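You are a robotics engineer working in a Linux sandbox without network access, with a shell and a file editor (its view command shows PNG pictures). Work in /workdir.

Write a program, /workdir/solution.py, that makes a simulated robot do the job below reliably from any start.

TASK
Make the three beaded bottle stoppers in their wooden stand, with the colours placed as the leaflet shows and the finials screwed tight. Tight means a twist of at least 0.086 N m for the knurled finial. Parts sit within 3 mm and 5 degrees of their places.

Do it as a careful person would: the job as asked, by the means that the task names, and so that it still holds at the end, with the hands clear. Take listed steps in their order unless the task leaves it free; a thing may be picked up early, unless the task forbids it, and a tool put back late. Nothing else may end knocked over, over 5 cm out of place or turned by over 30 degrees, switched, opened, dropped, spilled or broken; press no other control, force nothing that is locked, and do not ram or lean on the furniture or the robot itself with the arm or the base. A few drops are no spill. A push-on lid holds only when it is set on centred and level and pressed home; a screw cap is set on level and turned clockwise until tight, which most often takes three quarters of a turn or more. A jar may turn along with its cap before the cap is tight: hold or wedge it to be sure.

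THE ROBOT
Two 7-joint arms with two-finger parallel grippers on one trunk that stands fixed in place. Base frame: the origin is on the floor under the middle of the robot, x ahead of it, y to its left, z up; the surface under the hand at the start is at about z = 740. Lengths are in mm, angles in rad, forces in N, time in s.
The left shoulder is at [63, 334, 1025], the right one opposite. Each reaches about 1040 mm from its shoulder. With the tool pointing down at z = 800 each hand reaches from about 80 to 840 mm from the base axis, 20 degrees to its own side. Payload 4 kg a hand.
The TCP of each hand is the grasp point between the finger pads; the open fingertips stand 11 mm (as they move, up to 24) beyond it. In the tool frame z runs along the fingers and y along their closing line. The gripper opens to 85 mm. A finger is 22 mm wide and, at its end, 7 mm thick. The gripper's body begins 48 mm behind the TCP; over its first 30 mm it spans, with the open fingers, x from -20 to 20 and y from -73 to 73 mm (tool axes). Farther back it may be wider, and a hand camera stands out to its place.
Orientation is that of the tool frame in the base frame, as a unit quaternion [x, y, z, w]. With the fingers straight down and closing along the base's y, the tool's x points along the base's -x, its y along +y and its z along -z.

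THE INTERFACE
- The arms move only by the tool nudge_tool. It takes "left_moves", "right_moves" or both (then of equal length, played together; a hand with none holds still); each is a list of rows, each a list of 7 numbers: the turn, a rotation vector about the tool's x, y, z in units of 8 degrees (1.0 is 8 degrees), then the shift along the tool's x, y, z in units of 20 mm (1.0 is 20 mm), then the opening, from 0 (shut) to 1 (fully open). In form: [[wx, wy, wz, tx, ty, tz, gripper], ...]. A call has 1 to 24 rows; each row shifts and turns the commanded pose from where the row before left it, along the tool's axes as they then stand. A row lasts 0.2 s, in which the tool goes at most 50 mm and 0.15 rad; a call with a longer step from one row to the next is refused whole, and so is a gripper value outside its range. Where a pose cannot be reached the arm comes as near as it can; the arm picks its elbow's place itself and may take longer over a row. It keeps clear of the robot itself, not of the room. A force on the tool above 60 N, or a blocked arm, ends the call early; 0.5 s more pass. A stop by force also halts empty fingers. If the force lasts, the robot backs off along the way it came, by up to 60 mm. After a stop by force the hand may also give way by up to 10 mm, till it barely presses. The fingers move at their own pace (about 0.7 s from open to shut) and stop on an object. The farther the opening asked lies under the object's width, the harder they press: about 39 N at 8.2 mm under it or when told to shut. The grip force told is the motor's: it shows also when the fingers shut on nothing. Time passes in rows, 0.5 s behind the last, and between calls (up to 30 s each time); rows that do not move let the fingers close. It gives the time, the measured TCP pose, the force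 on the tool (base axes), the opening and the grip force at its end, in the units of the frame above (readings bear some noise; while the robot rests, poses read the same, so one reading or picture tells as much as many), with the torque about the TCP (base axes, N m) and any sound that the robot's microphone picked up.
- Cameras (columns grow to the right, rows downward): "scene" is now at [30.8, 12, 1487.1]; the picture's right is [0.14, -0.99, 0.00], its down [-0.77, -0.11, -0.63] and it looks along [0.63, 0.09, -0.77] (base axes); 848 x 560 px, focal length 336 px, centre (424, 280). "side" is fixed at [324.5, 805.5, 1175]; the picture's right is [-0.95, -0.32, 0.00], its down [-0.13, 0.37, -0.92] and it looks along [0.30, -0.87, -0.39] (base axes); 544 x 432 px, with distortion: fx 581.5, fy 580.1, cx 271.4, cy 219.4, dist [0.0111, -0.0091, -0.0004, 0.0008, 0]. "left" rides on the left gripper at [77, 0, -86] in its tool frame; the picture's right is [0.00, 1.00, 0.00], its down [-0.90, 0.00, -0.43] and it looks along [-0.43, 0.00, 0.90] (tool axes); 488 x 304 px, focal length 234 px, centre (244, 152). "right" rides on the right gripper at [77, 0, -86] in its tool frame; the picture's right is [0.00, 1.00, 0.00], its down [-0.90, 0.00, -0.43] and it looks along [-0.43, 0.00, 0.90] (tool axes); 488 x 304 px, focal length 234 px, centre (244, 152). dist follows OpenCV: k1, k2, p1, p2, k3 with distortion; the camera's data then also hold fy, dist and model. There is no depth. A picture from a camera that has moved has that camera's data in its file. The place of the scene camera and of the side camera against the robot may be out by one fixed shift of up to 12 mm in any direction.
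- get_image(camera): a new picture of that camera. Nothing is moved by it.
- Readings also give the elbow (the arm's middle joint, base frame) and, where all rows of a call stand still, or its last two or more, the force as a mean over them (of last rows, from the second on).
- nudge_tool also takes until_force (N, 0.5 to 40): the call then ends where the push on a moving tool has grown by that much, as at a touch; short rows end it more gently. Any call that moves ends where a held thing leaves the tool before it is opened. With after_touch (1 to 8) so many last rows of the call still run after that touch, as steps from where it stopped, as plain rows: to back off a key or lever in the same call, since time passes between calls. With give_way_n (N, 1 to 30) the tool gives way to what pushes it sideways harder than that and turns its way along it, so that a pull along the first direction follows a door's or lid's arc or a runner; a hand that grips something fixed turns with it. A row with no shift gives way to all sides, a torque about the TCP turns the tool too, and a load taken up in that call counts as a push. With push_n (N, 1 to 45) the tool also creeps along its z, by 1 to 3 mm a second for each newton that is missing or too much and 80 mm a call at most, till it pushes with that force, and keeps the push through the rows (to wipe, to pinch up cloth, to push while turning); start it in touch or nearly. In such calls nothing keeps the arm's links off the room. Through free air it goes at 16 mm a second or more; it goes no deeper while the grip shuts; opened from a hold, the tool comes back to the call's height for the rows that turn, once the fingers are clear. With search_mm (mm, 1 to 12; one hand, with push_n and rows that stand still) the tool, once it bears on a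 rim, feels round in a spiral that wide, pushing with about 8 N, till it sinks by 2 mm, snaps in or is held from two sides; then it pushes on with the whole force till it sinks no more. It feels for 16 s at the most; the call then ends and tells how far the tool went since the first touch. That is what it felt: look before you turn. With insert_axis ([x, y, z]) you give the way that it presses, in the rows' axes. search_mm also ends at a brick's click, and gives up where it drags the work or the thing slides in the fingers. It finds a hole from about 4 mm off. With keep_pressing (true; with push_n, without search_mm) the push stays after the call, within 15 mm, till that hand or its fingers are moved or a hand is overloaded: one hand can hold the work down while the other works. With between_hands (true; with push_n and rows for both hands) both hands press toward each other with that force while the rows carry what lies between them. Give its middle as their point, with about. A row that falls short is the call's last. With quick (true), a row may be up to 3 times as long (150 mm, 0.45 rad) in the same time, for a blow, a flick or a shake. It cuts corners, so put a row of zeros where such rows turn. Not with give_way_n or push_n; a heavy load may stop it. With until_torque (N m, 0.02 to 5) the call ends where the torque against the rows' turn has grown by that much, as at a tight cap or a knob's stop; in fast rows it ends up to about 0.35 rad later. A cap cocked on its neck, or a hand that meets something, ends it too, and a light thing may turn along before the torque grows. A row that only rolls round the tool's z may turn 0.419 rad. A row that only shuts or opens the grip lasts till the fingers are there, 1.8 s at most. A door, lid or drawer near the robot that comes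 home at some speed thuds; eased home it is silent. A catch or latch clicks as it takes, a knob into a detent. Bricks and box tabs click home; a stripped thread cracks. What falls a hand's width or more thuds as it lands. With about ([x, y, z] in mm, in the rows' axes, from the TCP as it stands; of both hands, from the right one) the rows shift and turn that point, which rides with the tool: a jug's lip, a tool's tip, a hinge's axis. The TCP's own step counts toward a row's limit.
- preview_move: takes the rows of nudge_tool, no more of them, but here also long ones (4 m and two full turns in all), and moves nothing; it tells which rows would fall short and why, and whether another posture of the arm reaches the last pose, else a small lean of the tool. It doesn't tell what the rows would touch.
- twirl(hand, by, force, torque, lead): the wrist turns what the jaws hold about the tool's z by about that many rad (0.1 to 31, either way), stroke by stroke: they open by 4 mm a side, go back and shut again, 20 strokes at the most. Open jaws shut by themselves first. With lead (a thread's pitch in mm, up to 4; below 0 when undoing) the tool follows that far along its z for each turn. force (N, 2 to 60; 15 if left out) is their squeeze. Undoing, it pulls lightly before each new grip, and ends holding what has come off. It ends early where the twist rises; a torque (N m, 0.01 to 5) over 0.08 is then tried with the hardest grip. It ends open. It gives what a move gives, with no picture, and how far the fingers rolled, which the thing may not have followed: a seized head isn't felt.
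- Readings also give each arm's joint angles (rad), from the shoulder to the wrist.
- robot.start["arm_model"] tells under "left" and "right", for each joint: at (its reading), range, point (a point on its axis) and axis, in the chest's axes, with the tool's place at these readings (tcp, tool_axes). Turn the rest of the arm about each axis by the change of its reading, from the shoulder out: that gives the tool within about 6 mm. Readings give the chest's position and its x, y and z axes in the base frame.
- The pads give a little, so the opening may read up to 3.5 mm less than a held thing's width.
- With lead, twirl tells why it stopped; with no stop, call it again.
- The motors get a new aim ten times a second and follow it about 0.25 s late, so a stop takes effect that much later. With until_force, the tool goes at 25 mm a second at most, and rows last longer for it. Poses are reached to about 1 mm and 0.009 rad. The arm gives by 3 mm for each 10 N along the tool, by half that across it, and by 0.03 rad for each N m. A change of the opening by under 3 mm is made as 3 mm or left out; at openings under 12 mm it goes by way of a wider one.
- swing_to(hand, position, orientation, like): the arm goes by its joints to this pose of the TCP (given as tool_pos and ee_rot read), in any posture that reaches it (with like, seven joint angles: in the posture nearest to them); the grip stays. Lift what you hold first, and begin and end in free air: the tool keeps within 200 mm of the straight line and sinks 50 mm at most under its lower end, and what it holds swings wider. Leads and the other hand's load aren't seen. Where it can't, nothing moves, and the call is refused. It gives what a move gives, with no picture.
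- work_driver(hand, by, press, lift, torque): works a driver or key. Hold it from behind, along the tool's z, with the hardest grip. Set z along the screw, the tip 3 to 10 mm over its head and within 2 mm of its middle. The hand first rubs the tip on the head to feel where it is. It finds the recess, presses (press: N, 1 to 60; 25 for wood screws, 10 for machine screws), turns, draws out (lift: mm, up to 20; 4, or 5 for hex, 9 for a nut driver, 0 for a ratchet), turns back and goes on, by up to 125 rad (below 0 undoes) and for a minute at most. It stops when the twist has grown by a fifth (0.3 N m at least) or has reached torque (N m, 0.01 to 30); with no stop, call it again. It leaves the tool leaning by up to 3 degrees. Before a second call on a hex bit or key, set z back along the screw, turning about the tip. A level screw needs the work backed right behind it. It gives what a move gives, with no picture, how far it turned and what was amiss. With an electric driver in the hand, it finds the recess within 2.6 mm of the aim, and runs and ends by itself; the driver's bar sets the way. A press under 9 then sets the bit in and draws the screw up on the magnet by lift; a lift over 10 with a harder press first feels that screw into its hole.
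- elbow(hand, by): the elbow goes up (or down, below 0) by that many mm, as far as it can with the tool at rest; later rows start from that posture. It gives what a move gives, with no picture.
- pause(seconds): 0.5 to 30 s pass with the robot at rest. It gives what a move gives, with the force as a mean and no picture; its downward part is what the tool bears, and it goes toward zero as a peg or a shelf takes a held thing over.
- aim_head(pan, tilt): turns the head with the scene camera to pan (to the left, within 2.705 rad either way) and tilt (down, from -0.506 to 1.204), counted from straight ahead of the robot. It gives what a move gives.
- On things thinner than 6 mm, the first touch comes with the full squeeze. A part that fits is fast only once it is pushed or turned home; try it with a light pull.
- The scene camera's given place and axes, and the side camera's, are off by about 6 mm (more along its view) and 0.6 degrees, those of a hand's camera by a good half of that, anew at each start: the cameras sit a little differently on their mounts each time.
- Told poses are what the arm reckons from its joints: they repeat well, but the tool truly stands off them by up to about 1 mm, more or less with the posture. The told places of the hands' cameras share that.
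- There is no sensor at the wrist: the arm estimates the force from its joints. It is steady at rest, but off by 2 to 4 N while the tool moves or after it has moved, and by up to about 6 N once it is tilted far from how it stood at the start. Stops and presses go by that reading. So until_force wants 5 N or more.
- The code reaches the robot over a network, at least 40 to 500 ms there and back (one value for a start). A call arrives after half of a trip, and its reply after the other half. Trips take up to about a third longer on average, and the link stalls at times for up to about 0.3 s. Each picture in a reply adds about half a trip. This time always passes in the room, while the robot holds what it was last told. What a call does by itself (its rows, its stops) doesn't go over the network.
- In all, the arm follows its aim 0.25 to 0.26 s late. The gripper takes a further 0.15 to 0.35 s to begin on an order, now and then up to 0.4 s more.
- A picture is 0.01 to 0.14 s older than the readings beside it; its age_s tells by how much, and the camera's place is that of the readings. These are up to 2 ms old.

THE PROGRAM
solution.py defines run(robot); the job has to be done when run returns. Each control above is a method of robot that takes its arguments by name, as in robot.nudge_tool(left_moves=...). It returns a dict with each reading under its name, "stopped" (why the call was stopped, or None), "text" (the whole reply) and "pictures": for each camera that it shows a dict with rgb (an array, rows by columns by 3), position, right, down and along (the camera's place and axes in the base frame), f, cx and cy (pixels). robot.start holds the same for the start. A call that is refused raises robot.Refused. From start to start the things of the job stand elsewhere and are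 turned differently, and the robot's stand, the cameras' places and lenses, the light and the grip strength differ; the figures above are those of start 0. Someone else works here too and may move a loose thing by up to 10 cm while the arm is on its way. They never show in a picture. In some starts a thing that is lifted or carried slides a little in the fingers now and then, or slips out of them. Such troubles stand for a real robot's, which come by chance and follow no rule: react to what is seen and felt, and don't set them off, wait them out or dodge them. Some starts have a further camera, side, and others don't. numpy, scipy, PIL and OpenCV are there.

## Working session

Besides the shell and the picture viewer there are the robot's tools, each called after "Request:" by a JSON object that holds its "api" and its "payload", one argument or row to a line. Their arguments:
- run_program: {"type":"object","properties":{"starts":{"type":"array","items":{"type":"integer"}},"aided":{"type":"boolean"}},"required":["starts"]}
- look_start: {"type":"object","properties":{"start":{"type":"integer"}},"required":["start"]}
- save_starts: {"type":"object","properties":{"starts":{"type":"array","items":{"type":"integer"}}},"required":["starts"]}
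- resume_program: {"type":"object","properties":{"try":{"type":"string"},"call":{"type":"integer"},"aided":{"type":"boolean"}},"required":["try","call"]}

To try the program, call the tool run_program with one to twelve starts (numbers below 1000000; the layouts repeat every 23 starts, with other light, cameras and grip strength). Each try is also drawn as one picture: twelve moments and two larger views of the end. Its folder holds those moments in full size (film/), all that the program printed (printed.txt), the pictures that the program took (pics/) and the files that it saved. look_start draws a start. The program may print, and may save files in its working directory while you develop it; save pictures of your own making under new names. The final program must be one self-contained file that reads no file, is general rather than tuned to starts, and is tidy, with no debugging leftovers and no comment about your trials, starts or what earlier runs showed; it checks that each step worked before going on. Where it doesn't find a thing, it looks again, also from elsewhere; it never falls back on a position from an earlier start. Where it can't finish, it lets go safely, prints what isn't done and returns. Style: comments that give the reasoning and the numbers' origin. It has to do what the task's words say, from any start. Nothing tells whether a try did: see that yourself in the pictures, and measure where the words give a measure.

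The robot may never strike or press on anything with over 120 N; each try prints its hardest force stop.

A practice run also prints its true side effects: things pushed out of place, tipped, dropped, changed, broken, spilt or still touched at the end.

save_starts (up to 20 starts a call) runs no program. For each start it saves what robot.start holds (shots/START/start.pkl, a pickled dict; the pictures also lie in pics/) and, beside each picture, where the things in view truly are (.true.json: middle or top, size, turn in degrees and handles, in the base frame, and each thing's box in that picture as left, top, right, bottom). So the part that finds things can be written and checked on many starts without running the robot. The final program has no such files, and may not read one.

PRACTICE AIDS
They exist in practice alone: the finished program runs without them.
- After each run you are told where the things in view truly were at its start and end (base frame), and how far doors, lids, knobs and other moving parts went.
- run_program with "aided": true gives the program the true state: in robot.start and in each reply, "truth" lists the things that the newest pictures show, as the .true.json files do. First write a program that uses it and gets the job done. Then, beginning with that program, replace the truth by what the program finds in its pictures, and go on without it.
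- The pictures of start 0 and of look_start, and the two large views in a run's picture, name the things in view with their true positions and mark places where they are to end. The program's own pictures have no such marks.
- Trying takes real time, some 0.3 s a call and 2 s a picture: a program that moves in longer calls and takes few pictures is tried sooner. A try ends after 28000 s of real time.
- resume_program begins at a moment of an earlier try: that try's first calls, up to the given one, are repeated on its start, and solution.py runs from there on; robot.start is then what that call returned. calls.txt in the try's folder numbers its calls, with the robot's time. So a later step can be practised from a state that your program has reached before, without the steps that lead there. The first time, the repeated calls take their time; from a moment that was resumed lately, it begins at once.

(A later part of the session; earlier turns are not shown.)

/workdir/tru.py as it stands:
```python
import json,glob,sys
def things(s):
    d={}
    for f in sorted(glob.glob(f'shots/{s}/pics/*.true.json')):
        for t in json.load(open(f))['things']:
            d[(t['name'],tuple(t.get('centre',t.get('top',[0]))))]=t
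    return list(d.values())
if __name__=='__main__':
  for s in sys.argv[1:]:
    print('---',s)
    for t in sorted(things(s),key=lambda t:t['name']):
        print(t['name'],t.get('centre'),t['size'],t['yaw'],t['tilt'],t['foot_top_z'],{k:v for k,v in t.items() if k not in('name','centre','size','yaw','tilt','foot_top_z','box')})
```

```bash
cd /workdir; cat > tru2.py <<'E'
import sys
from tru import things
for s in sys.argv[1:]:
    T=things(s)
    st=[t for t in T if t['name']=='stopper stand'][0]
    c=st['centre']
    out=f"{s}: stand {c} yaw {st['yaw']} | "
    for t in sorted(T,key=lambda t:t['name']):
        if 'swirl' in t['name'] or 'finial' in t['name']:
            out+=f"{t['name'][:3]}({t['centre'][0]-c[0]:.0f},{t['centre'][1]-c[1]:.0f},{t['centre'][2]:.0f},t{t['tilt']}) "
    oth=[t['name'] for t in T if not any(k in t['name'] for k in('bead','finial','stopper'))]
    print(out,oth, len(T))
E
sleep 20; python3 tru2.py $(seq 0 31); ls shots/*/pics/000_side.png | wc -l
```

```text
0: stand [613.0, 90.0, 781.0] yaw -90.0 | blu(93,104,767,t0) gre(-132,-62,767,t0) knu(56,-322,750,t0) knu(145,-286,764,t0) knu(-114,18,764,t0) ora(124,26,767,t0)  [] 14
1: stand [663.0, -60.0, 781.0] yaw -90.0 | blu(90,-67,767,t0) gre(-91,11,767,t0) knu(-14,-362,751,t90) knu(77,-285,764,t0) knu(-117,-94,764,t0) ora(114,47,767,t0)  [] 14
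2: stand [663.0, -60.0, 781.0] yaw -90.0 | blu(130,-2,767,t0) gre(-51,-359,753,t180) knu(-28,-199,764,t0) knu(97,-362,750,t90) knu(-115,-25,764,t0) ora(79,-91,767,t0)  [] 14
3: stand [613.0, 90.0, 781.0] yaw -90.0 | blu(130,102,767,t0) gre(-94,-251,767,t0) knu(211,-275,750,t90) knu(110,-242,764,t0) knu(-121,-151,764,t0) ora(138,-186,767,t0)  [] 14
4: stand [663.0, 40.0, 781.0] yaw -90.0 | blu(75,102,767,t0) gre(-123,-170,767,t0) knu(204,-281,751,t90) knu(-8,-247,764,t0) knu(-116,-273,764,t0) ora(-5,-197,767,t0)  [] 14
5: stand [613.0, 40.0, 781.0] yaw -90.0 | blu(75,106,767,t0) gre(-125,-284,767,t0) knu(67,-229,764,t0) knu(140,-258,764,t0) knu(-73,-9,764,t0) ora(128,77,767,t0)  [] 14
6: stand [613.0, 140.0, 781.0] yaw -90.0 | blu(129,-220,767,t0) gre(-69,-272,767,t0) knu(28,-242,764,t0) knu(-1,-291,764,t0) knu(-109,-14,764,t0) ora(33,-142,767,t0)  [] 14
7: stand [613.0, 90.0, 781.0] yaw -90.0 | blu(139,-108,767,t0) gre(-84,-279,767,t0) knu(209,-307,750,t90) knu(-22,-284,764,t0) knu(-70,73,764,t0) ora(75,8,767,t0)  [] 14
8: stand [663.0, 90.0, 781.0] yaw -90.0 | blu(40,-145,767,t0) gre(-96,-326,753,t4) knu(-7,-356,750,t90) knu(109,-322,750,t0) knu(-144,-109,764,t0) ora(81,-203,767,t0)  [] 13
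9: stand [613.0, -60.0, 781.0] yaw -90.0 | blu(134,27,767,t0) gre(-98,-158,767,t0) knu(36,-278,764,t0) knu(134,-270,764,t0) knu(-118,-58,764,t0) ora(133,-127,767,t0)  [] 14
10: stand [663.0, -10.0, 781.0] yaw -90.0 | blu(75,-99,767,t0) gre(-96,-7,767,t0) knu(120,-230,764,t0) knu(93,-348,750,t180) knu(-102,-196,764,t0) ora(112,115,767,t0)  [] 14
11: stand [613.0, 90.0, 781.0] yaw -90.0 | blu(127,-113,767,t0) gre(-88,51,767,t0) knu(119,-224,764,t0) knu(15,-301,764,t0) knu(-131,-291,764,t0) ora(90,68,767,t0)  [] 14
12: stand [663.0, 90.0, 781.0] yaw -90.0 | blu(133,2,767,t0) gre(-109,-35,767,t0) knu(73,-283,764,t0) knu(56,-234,764,t0) knu(-121,-208,764,t0) ora(116,-216,767,t0)  [] 14
13: stand [613.0, -10.0, 781.0] yaw -90.0 | blu(101,-186,767,t0) gre(-141,-122,767,t0) knu(-18,-182,764,t0) knu(-21,-254,764,t0) knu(-88,-252,764,t0) ora(145,22,767,t0)  [] 14
14: stand [663.0, 90.0, 781.0] yaw -90.0 | blu(112,117,767,t0) gre(-123,-251,767,t0) knu(81,-290,764,t0) knu(-22,-218,764,t0) knu(-62,-131,764,t0) ora(110,-14,767,t0)  [] 14
15: stand [613.0, 90.0, 781.0] yaw -90.0 | blu(128,-62,767,t0) gre(-139,35,767,t0) knu(68,-304,764,t0) knu(70,-263,764,t0) knu(-76,-110,764,t0) ora(138,-155,767,t0)  [] 14
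16: stand [613.0, -10.0, 781.0] yaw -90.0 | blu(111,-156,767,t0) gre(-64,-190,767,t0) knu(74,-283,764,t0) knu(148,-249,764,t0) knu(-117,-144,764,t0) ora(91,-62,767,t0)  [] 14
17: stand [613.0, 90.0, 781.0] yaw -90.0 | blu(113,-41,767,t0) gre(-125,-31,767,t0) knu(62,-304,764,t0) knu(17,-277,764,t0) knu(-141,-242,764,t0) ora(76,70,767,t0)  [] 14
18: stand [663.0, 40.0, 781.0] yaw -90.0 | blu(123,-62,767,t0) gre(-44,-303,767,t0) knu(134,-354,750,t90) knu(15,-266,764,t0) knu(-138,-172,764,t0) ora(110,24,767,t0)  [] 14
19: stand [613.0, -10.0, 781.0] yaw -90.0 | blu(106,-29,767,t0) gre(-99,126,767,t0) knu(21,-225,764,t0) knu(146,-284,764,t0) knu(-120,-22,764,t0) ora(140,-141,767,t0)  [] 14
20: stand [613.0, -60.0, 781.0] yaw -90.0 | blu(11,-140,767,t0) gre(-103,-205,767,t0) knu(28,-366,750,t90) knu(135,-305,764,t0) knu(-101,-252,764,t0) ora(100,-112,767,t0)  [] 14
21: stand [613.0, -10.0, 781.0] yaw -90.0 | blu(93,97,767,t0) gre(-84,-121,767,t0) knu(152,-299,764,t0) knu(-12,-275,764,t0) knu(-149,-130,764,t0) ora(-2,-217,767,t0)  [] 14
22: stand [613.0, -10.0, 781.0] yaw -90.0 | blu(93,-49,767,t0) gre(-92,-86,767,t0) knu(141,-272,764,t0) knu(69,-263,764,t0) knu(-76,-280,764,t0) ora(117,85,767,t0)  [] 14
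23: stand [613.0, 90.0, 781.0] yaw -90.0 | blu(93,104,767,t0) gre(-132,-62,767,t0) knu(56,-322,750,t0) knu(145,-286,764,t0) knu(-114,18,764,t0) ora(124,26,767,t0)  [] 14
24: stand [663.0, -60.0, 781.0] yaw -90.0 | blu(90,-67,767,t0) gre(-91,11,767,t0) knu(-14,-362,751,t90) knu(77,-285,764,t0) knu(-117,-94,764,t0) ora(114,47,767,t0)  [] 14
25: stand [663.0, -60.0, 781.0] yaw -90.0 | blu(130,-2,767,t0) gre(-51,-359,753,t180) knu(-28,-199,764,t0) knu(97,-362,750,t90) knu(-115,-25,764,t0) ora(79,-91,767,t0)  [] 13
26: stand [613.0, 90.0, 781.0] yaw -90.0 | blu(130,102,767,t0) gre(-94,-251,767,t0) knu(211,-275,750,t90) knu(110,-242,764,t0) knu(-121,-151,764,t0) ora(138,-186,767,t0)  [] 14
27: stand [663.0, 40.0, 781.0] yaw -90.0 | blu(75,102,767,t0) gre(-123,-170,767,t0) knu(204,-281,751,t90) knu(-8,-247,764,t0) knu(-116,-273,764,t0) ora(-5,-197,767,t0)  [] 14
28: stand [613.0, 40.0, 781.0] yaw -90.0 | blu(75,106,767,t0) gre(-125,-284,767,t0) knu(67,-229,764,t0) knu(140,-258,764,t0) knu(-73,-9,764,t0) ora(128,77,767,t0)  [] 14
29: stand [613.0, 140.0, 781.0] yaw -90.0 | blu(129,-220,767,t0) gre(-69,-272,767,t0) knu(28,-242,764,t0) knu(-1,-291,764,t0) knu(-109,-14,764,t0) ora(33,-142,767,t0)  [] 14
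30: stand [613.0, 90.0, 781.0] yaw -90.0 | blu(139,-108,767,t0) gre(-84,-279,767,t0) knu(209,-307,750,t90) knu(-22,-284,764,t0) knu(-70,73,764,t0) ora(75,8,767,t0)  [] 14
31: stand [663.0, 90.0, 781.0] yaw -90.0 | blu(40,-145,767,t0) gre(-96,-326,753,t4) knu(-7,-356,750,t90) knu(109,-322,750,t0) knu(-144,-109,764,t0) ora(81,-203,767,t0)  [] 13
32
```

```bash
cd /workdir; python3 -c "
from PIL import Image
import json,numpy as np
W=Image.new('RGB',(400*5,300*5))
for s in range(23):
    im=Image.open(f'shots/{s}/pics/000_side.png')
    W.paste(im.resize((400,300)),(400*(s%5),300*(s//5)))
W.save('v/a.png')
im=Image.open('shots/2/pics/000_scene.png').crop((270,110,470,260)).resize((1600,1200),Image.LANCZOS); im.save('v/b.png')
"
```

```text
(no output)
```

View /workdir/v/a.png

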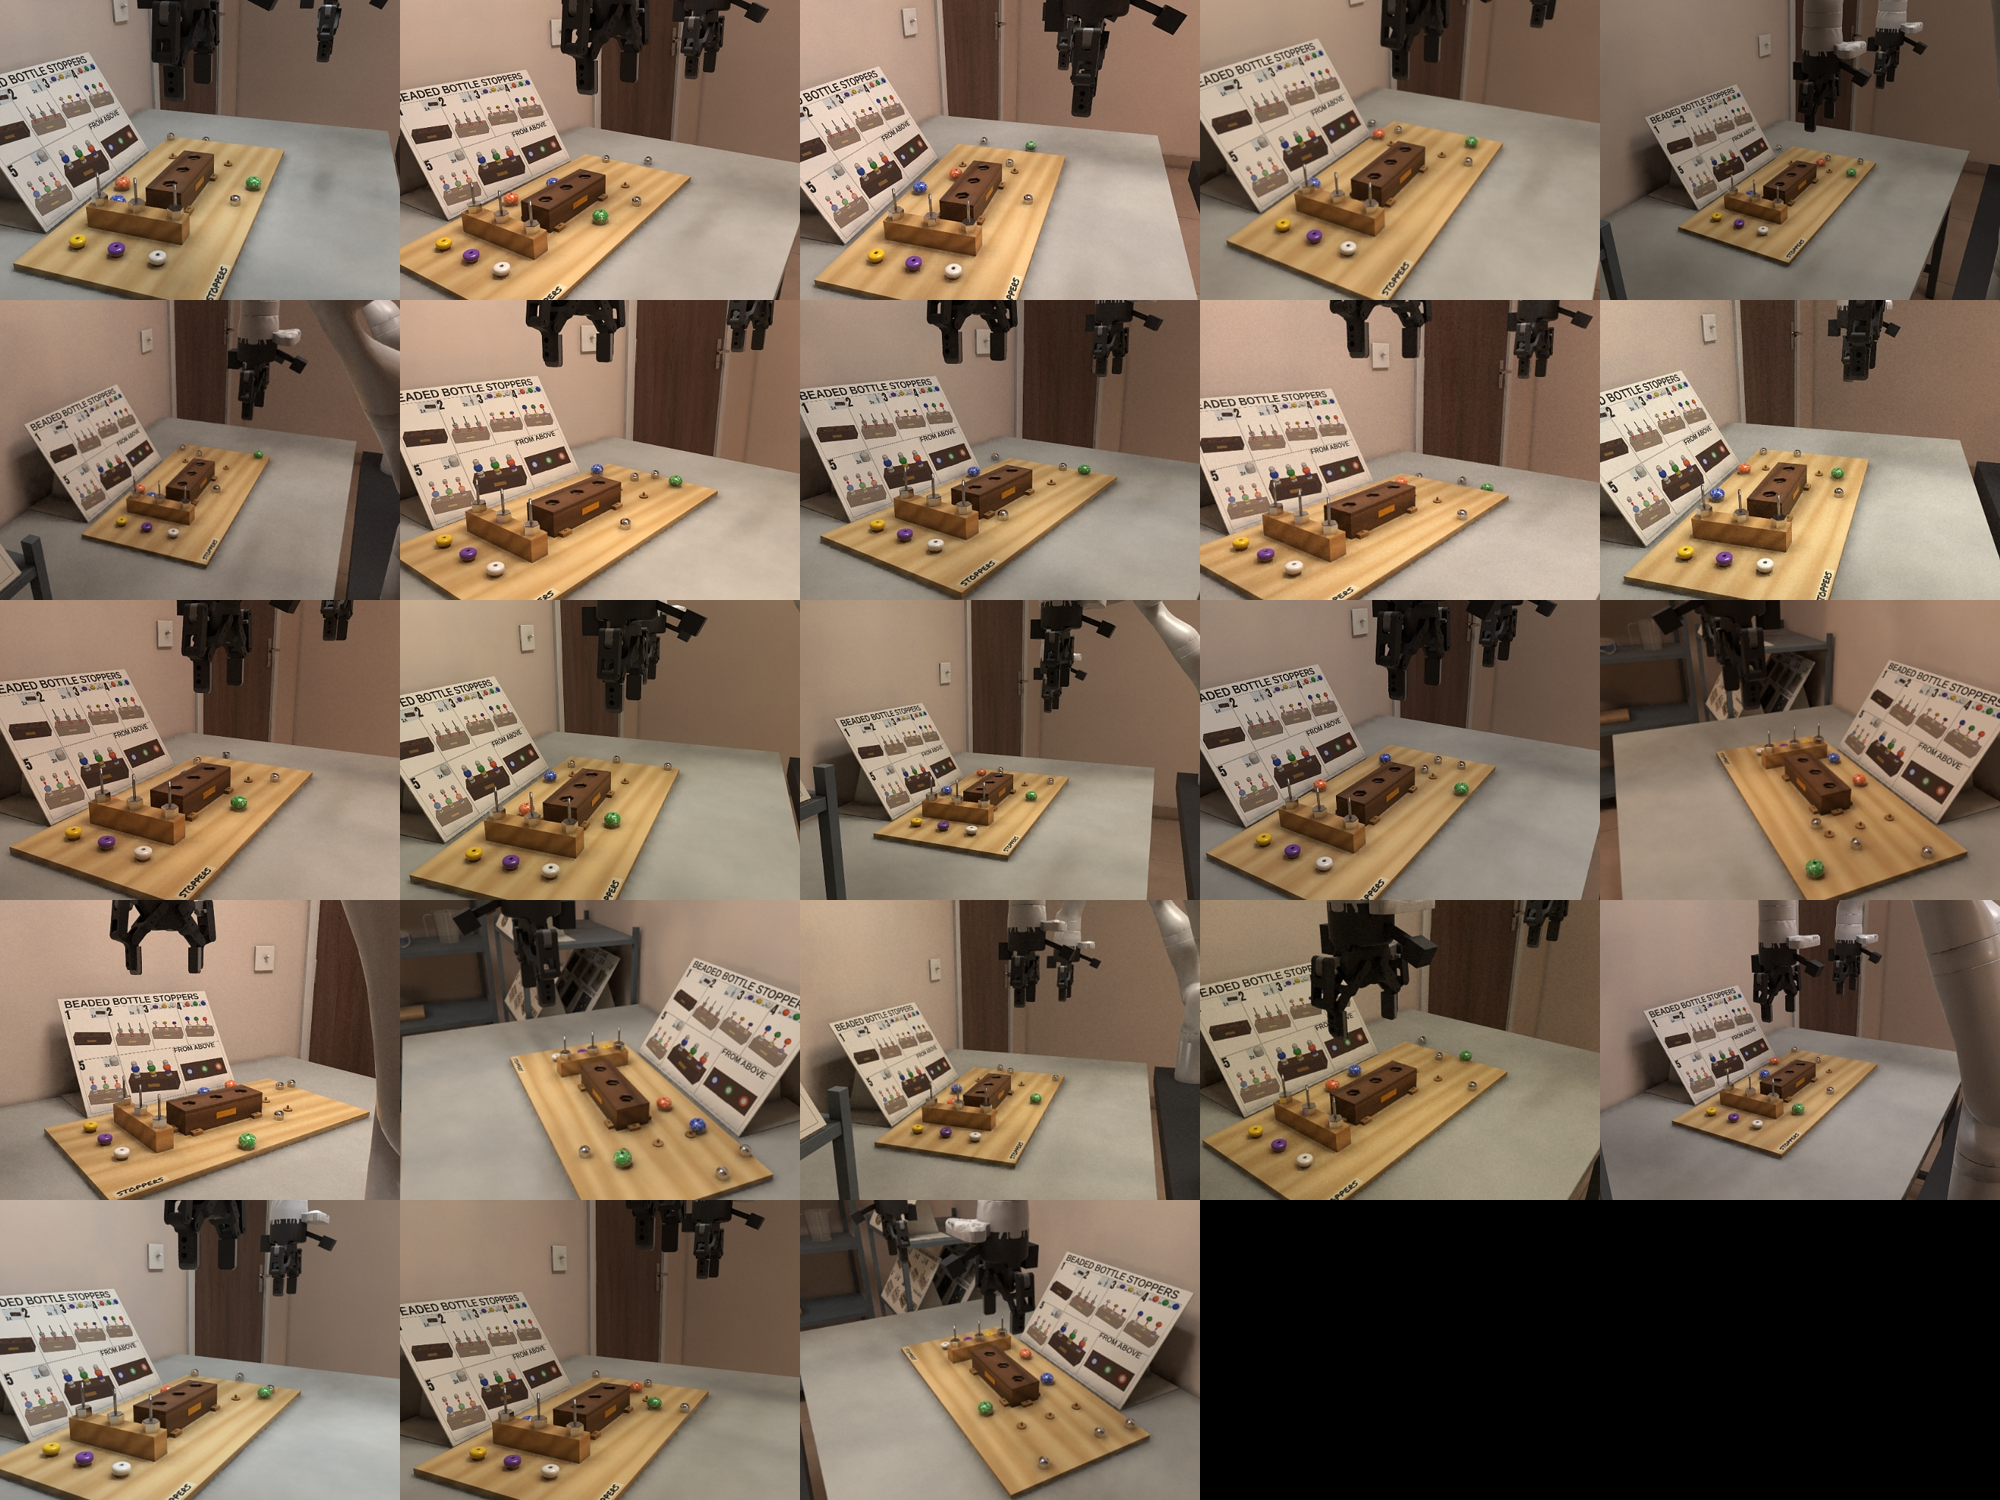

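```bash
cd /workdir; cat > lib0.py <<'E'
import numpy as np, cv2, json, pickle
from scipy.spatial.transform import Rotation as Rot
def down(yaw=0.0, pitch=0.0):
    R0=np.diag([-1.,1.,-1.])
    return Rot.from_euler('z',yaw).as_matrix()@Rot.from_euler('y',pitch).as_matrix()@R0
class Arm:
    def __init__(s,robot,name,state):
        s.r=robot;s.n=name;s.st=state;s.g=min(1,state['last'][name+'_opening']/85)
    @property
    def last(s): return s.st['last']
    @property
    def p(s): return np.array(s.last[s.n+'_tool_pos'],float)
    @property
    def R(s): return Rot.from_quat(s.last[s.n+'_ee_rot']).as_matrix()
    @property
    def F(s): return np.array(s.last[s.n+'_wrist_force'],float)
    @property
    def w(s): return s.last[s.n+'_opening']
    def call(s,name,**k):
        r=getattr(s.r,name)(**k); s.st['last']={**s.st['last'],**r}; return r
    def rows(s,rows,**k):
        r=s.call('nudge_tool',**{s.n+'_moves':[[float(x) for x in q] for q in rows]},**k); s.g=rows[-1][6]; return r
    def plan(s,p0,R0,p,R,g,step=40,rs=0.13):
        rv=Rot.from_matrix(R0.T@R).as_rotvec()
        n=int(max(1,np.ceil(np.linalg.norm(p-p0)/step),np.ceil(np.linalg.norm(rv)/rs)))
        out=[]
        for i in range(n):
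            Ri=R0@Rot.from_rotvec(rv*i/n).as_matrix()
            out.append([*(rv/n/np.radians(8)),*(Ri.T@(p-p0)/n/20),g])
        return out
    def go(s,p,R=None,g=None,step=40,**k):
        p=np.array(p,float); R=s.R if R is None else R; g=s.g if g is None else g
        rows=s.plan(s.p,s.R,p,R,g,step)
        for i in range(0,len(rows),24):
            r=s.rows(rows[i:i+24],**k)
            if r['stopped']: print('stopped',r['stopped']);break
        print(s.n,'go',p.round(1),'err',(s.p-p).round(1),np.degrees(Rot.from_matrix(s.R@R.T).as_rotvec()).round(2),'F',s.F,'t',s.last['t'])
        return r
    def grip(s,g): return s.rows([[0,0,0,0,0,0,g]])
    def pic(s,cam=None):
        cam=cam or s.n
        return s.r.get_image(camera=cam)['pictures'][cam]
def setup(robot):
    st={'last':dict(robot.start)}
    return Arm(robot,'left',st),Arm(robot,'right',st)
E
cat > e1.py <<'E'
def run(robot):
    L,R=setup(robot)
    T=robot.start['truth']
    print(T if not isinstance(T,list) else T[:2])
    S=np.array([613,90,0.])
    r=R.go([450,-250,1000],down())
    print(r.keys()); print(r['text'])
    # leaflet
    for y,z,x in [(170,1000,800),(90,1000,800),(10,1000,800),(170,900,740),(90,900,740),(10,900,740)]:
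        L.go([x,y,z+20],down(0,-0.5)); L.pic()
    L.go([620,90,950],down()); L.pic()
    L.go([613,90,850],down()); L.pic()
    L.go([633,255,920],down()); L.pic()
    L.go([563,255,880],down()); L.pic()
    L.go([563,330,880],down()); L.go([563,330,800],down()); L.pic()
    L.go([520,300,900],down())
    R.go([669,-232,800],down()); R.pic()
    R.go([669,-232,775],down()); R.pic()
    R.go([669,-232,900],down())
    R.go([481,28,900],down());R.go([481,28,800],down()); R.pic()
    R.go([499,108,800],down()); R.pic()
    R.go([499,-80,900],down());R.go([563,-80,800],down()); R.pic()
E
cat lib0.py e1.py > solution.py
```

```text
(no output)
```

Request:
{"api": "run_program", "payload": {
  "starts": [0],
  "aided": true
}}

```text
start 0: the program ran to its end; ended at 45 s after 38 calls; force stops 0; side effects: none; picture: runs/003_start0/film.png
truly, at the start (base frame, mm): stopper blank middle [703.0, 255.0, 810.0], turned -90.0 degrees; white disc bead middle [563.0, 330.0, 766.0], turned -90.0 degrees; blue swirl bead middle [706.0, 194.0, 767.0], turned -49.0 degrees; stopper blank middle [633.0, 255.0, 810.0], turned -90.0 degrees; yellow disc bead middle [703.0, 330.0, 766.0], turned -90.0 degrees; green swirl bead middle [481.0, 28.0, 767.0], turned -125.0 degrees; stopper blank middle [563.0, 255.0, 810.0], turned -90.0 degrees; purple disc bead middle [633.0, 330.0, 766.0], turned -90.0 degrees; orange swirl bead middle [737.0, 116.0, 767.0], turned -24.0 degrees; knurled finial middle [669.0, -232.0, 750.0], turned 9.0 degrees; knurled finial middle [758.0, -196.0, 764.0], turned 0.0 degrees; knurled finial middle [499.0, 108.0, 764.0], turned -170.0 degrees; stopper stand middle [613.0, 90.0, 781.0], turned -90.0 degrees; stopper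 board middle [613.0, 90.0, 769.0], turned -90.0 degrees
truly, at the end (base frame, mm): stopper blank middle [703.0, 255.0, 810.0], turned -90.0 degrees; white disc bead middle [563.0, 330.0, 766.0], turned -90.0 degrees; blue swirl bead middle [706.0, 194.0, 767.0], turned -49.0 degrees; stopper blank middle [633.0, 255.0, 810.0], turned -90.0 degrees; yellow disc bead middle [703.0, 330.0, 766.0], turned -90.0 degrees; green swirl bead middle [481.0, 28.0, 767.0], turned -125.0 degrees; stopper blank middle [563.0, 256.0, 810.0], turned -90.0 degrees; purple disc bead middle [633.0, 330.0, 766.0], turned -90.0 degrees; orange swirl bead middle [737.0, 116.0, 767.0], turned -24.0 degrees; knurled finial middle [669.0, -232.0, 750.0], turned 9.0 degrees; knurled finial middle [758.0, -196.0, 764.0], turned 0.0 degrees; knurled finial middle [499.0, 108.0, 764.0], turned -170.0 degrees; stopper stand middle [613.0, 90.0, 781.0], turned -90.0 degrees; stopper board middle [613.0, 90.0, 769.0], turned -90.0 degrees; stopper leaflet middle [886.0, 90.0, 873.0], turned -90.0 degrees
 [0.611, 0.421, 1.045, 1.463, -0.365, 1.463, -2.709]
left_elbow: [210.1, 236.0, 1407.1]
right_tool_pos: [451.1, -249.2, 1000.5]
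right_ee_rot: [-0.001, 1.0, 0.0, 0.0]
right_wrist_force: [1.7, 0.1, -1.6]
right_wrist_torque: [-0.04, 0.21, 0.08]
right_opening: 85.2
right_grasp_force: 0.2
right_joint angles: [0.173, 0.264, -0.035, 1.702, 0.01, 1.176, 2.932]
right_elbow: [168.9, -316.0, 1431.0]
right joints allow a turn about the tool's z of: [6.283, -0.175]
chest position: [0.1, 0.2, 1024.9]
chest axes: [[1.0, 0.0, 0.0], [0.0, 1.0, 0.0], [0.0, 0.0, 1.0]]
head pan, tilt: [0.136, 0.885]
left go [ 800.  170. 1020.] err [ 0.3  0.1 -1.5] [0.11 0.41 0.03] F [-0.4  0.8  2.4] t 5.5
left go [ 800.   90. 1020.] err [-0.5  6.1  0.4] [ 0.03 -0.17 -0.11] F [ 0.7 -1.1  0.1] t 7.8
left go [ 800.   10. 1020.] err [-1.4 84.3  0.7] [ 0.11 -0.68 -0.44] F [1.3 0.4 1.9] t 9.1
left go [740. 170. 920.] err [-0.9 -0.7 -0.6] [-0.28  0.05  0.17] F [2.2 0.8 1.4] t 11.2
left go [740.  90. 920.] err [-0.2 -0.2  0. ] [0.3  0.27 0.2 ] F [0.7 1.7 2.3] t 12.7
left go [740.  10. 920.] err [ 0.2 -0.2  0.8] [ 0.17  0.27 -0.19] F [0.9 0.2 2.7] t 14.2
left go [620.  90. 950.] err [ 0.1  0.7 -1.3] [-0.34 -0.69  0.23] F [1.9 0.5 0.6] t 16.3
left go [613.  90. 850.] err [-0.4  0.4 -0.9] [ 0.    0.11 -0.23] F [-0.8 -0.1  0.9] t 17.9
left go [633. 255. 920.] err [ 0.3 -0.8  1. ] [-0.23  0.11 -0.34] F [-0.5  0.9  1.6] t 20.1
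left go [563. 255. 880.] err [-0.3 -0.8 -0.7] [ 0.34 -0.11  0.23] F [0.6 0.7 0.7] t 21.8
left go [563. 330. 880.] err [0.  0.  0.2] [-0.34  0.11  0.11] F [-0.9  0.2  2.3] t 23.4
left go [563. 330. 800.] err [ 0.5  1.3 -0.6] [-0.11  0.11  0.23] F [-0.5 -0.8  0.6] t 24.7
left go [520. 300. 900.] err [-1.1 -1.4  0.5] [ 0.46 -0.11 -0.34] F [-0.9  0.5  0.5] t 26.4
right go [ 669. -232.  800.] err [-0.2 -1.6  1.3] [ 0.   -0.11  0.  ] F [-0.4  0.7 -0.8] t 29.5
right go [ 669. -232.  775.] err [-0.6  1.  -0.8] [0.   0.   0.11] F [ 0.   0.8 -1.9] t 31.2
right go [ 669. -232.  900.] err [-0.6 -0.5 -1.9] [0. 0. 0.] F [ 2.2 -0.7 -0.8] t 33.9
right go [481.  28. 900.] err [1.6 0.2 1.1] [-0.11  0.   -0.23] F [ 1.3 -0.1 -1.5] t 36.5
right go [481.  28. 800.] err [ 0.8 -0.1  0.6] [ 0.11  0.11 -0.23] F [ 0.9  1.9 -0.8] t 38.6
right go [499. 108. 800.] err [-0.7  0.9  0.6] [-0.11  0.11  0.34] F [ 0.7  0.1 -1. ] t 40.9
right go [499. -80. 900.] err [-1.6 -0.8 -0.6] [ 0.46 -0.34 -0.11] F [ 0.1  0.4 -1.1] t 43.3
right go [563. -80. 800.] err [ 0.9 -0.6 -1.4] [-0.34  0.34 -0.11] F [ 2.4  1.5 -0.8] t 44.6
```

```bash
cd /workdir; ls runs/003_start0 runs/003_start0/pics; head -c 2500 runs/003_start0/printed.txt; cat > mont.py <<'E'
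import sys,glob
from PIL import Image, ImageDraw
def mont(files,out,cols=3,sc=1.0,crop=None):
    ims=[Image.open(f).convert('RGB') for f in files]
    if crop: ims=[i.crop(crop) for i in ims]
    w=int(max(i.width for i in ims)*sc);h=int(max(i.height for i in ims)*sc)
    W=Image.new('RGB',(w*cols,h*((len(ims)+cols-1)//cols)))
    for k,i in enumerate(ims):
        i=i.resize((int(i.width*sc),int(i.height*sc)),Image.BICUBIC)
        ImageDraw.Draw(i).text((2,2),files[k].split('/')[-1],fill=(255,0,255))
        W.paste(i,(w*(k%cols),h*(k//cols)))
    W.save(out)
if __name__=='__main__':
    a=sys.argv
    crop=None if a[4]=='-' else tuple(map(int,a[4].split(',')))
    mont(a[5:],a[1],int(a[2]),float(a[3]),crop)
E
f=$(ls runs/003_start0/pics/*left.png | grep -v 000_ | head -6); python3 - <<E
from PIL import Image
from mont import mont
import glob
fs=[f for f in sorted(glob.glob('runs/003_start0/pics/*.png')) if '000_' not in f]
print(fs)
mont(fs[:6],'v/a.png',2,1.9)
Image.open('v/a.png').rotate(180).save('v/a.png')
mont(fs[6:],'v/b.png',3,1.3)
E
```

```text
runs/003_start0:
calls.txt
film
film.png
pics
printed.txt
solution.py

runs/003_start0/pics:
000_left.json
000_left.png
000_right.json
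000_right.png
000_scene.json
000_scene.png
000_side.json
000_side.png
004_left.json
004_left.png
006_left.json
006_left.png
008_left.json
008_left.png
011_left.json
011_left.png
013_left.json
013_left.png
015_left.json
015_left.png
018_left.json
018_left.png
020_left.json
020_left.png
022_left.json
022_left.png
025_left.json
025_left.png
028_left.json
028_left.png
032_right.json
032_right.png
034_right.json
034_right.png
039_right.json
039_right.png
041_right.json
041_right.png
045_right.json
045_right.png
[{'name': 'stopper blank', 'centre': [703.0, 255.0, 810.0], 'size': [28.0, 24.0, 104.0], 'yaw': -90.0, 'tilt': 0, 'foot_top_z': [758.0, 862.0]}, {'name': 'white disc bead', 'centre': [563.0, 330.0, 766.0], 'size': [27.0, 27.0, 12.0], 'yaw': -90.0, 'tilt': 0, 'foot_top_z': [760.0, 772.0]}]
right go [ 450. -250. 1000.] err [1.1 0.8 0.5] [0.   0.   0.11] F [ 1.7  0.1 -1.6] t 2.6
dict_keys(['stopped', 'text', 't', 'left_tool_pos', 'left_ee_rot', 'left_wrist_force', 'left_wrist_torque', 'left_opening', 'left_grasp_force', 'left_joint angles', 'left_elbow', 'right_tool_pos', 'right_ee_rot', 'right_wrist_force', 'right_wrist_torque', 'right_opening', 'right_grasp_force', 'right_joint angles', 'right_elbow', "right joints allow a turn about the tool's z of", 'chest position', 'chest axes', 'head pan, tilt', 'truth', 'pictures'])
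t: 2.6
left_tool_pos: [496.9, 361.3, 1061.8]
left_ee_rot: [-0.001, 1.0, 0.0, 0.002]
left_wrist_force: [-0.2, -0.4, 0.1]
left_wrist_torque: [0.1, -0.01, 0.02]
left_opening: 85.2
left_grasp_force: 0.1
left_joint angles: [0.611, 0.421, 1.045, 1.463, -0.365, 1.463, -2.709]
left_elbow: [210.1, 236.0, 1407.1]
right_tool_pos: [451.1, -249.2, 1000.5]
right_ee_rot: [-0.001, 1.0, 0.0, 0.0]
right_wrist_force: [1.7, 0.1, -1.6]
right_wrist_torque: [-0.04, 0.21, 0.08]
right_opening: 85.2
right_grasp_force: 0.2
right_joint angles: [0.173, 0.264, -0.035, 1.702, 0.01, 1.176, 2.932]
right_elbow: [168.9, -316.0, 1431.0]
right joints allow a turn about the tool's z of: [6.283, -0.175]
chest position: [0.1, 0.2, 1024.9]
chest axes: [[1.0, 0.0, 0.0], [0.0, 1.0, 0.0], [0.0, 0.0, 1.0]]
head pan, tilt: [0.136, 0.885]
left go [ 800.  170. 1020.] err [ 0.3  0.1 -1.5] [0.11 0.41 0.03] F [-0.4  0.8  2.4] t 5.5
left go [ 800.   90. 1020.] err [-0.5  6.1  0.4] [ 0.03 -0.17 -0.11] F [ 0.7 -1.1  0.1] t 7.8
left go [ 800.   10. 1020.] err [-1.4 84.3  0.7] [ 0.11 -0.68 -0.44] F [1.3 0.4 1.9] t 9.1
left go [740. 170. 920.] err [-0.9 -0.7 -0.6] [-0.28  0.05  0.17] F [2.2 0.8 1.4] t 11.2
left go [740.  90. 920.] err [-0.2 -0.2  0. ] [0.3  0.27 0.2 ] F [0.7 1.7 2.3] t 12.7
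left go [740.  10. 920.] err [ 0.2 -0.2  0.8] [ 0.17  0.27 -0.19] F [0.9 0.2 2.7] t 14.2
left go [620.  90. 950.] err [ 0.1  0.7 -1.3] [-0.34 -0.69  0.23] F [1.9 0.5 0.6] t 16.3
left go [613.  90. 850.] err [-0.4  0.4 -0.9] [ 0.    0.11 -0.23] F [-0.8 -0.1  0.9] t 17.9
left go [633. 255. 920.] err [ 0.3 -0.8  1. ] [-0.23  0.11 -0.34] F [-0.5  0.9  1.6] t 20.1
left go [563. 255. 880.] err [-0.3 -0.8 -0.7] [ 0.['runs/003_start0/pics/004_left.png', 'runs/003_start0/pics/006_left.png', 'runs/003_start0/pics/008_left.png', 'runs/003_start0/pics/011_left.png', 'runs/003_start0/pics/013_left.png', 'runs/003_start0/pics/015_left.png', 'runs/003_start0/pics/018_left.png', 'runs/003_start0/pics/020_left.png', 'runs/003_start0/pics/022_left.png', 'runs/003_start0/pics/025_left.png', 'runs/003_start0/pics/028_left.png', 'runs/003_start0/pics/032_right.png', 'runs/003_start0/pics/034_right.png', 'runs/003_start0/pics/039_right.png', 'runs/003_start0/pics/041_right.png', 'runs/003_start0/pics/045_right.png']
```

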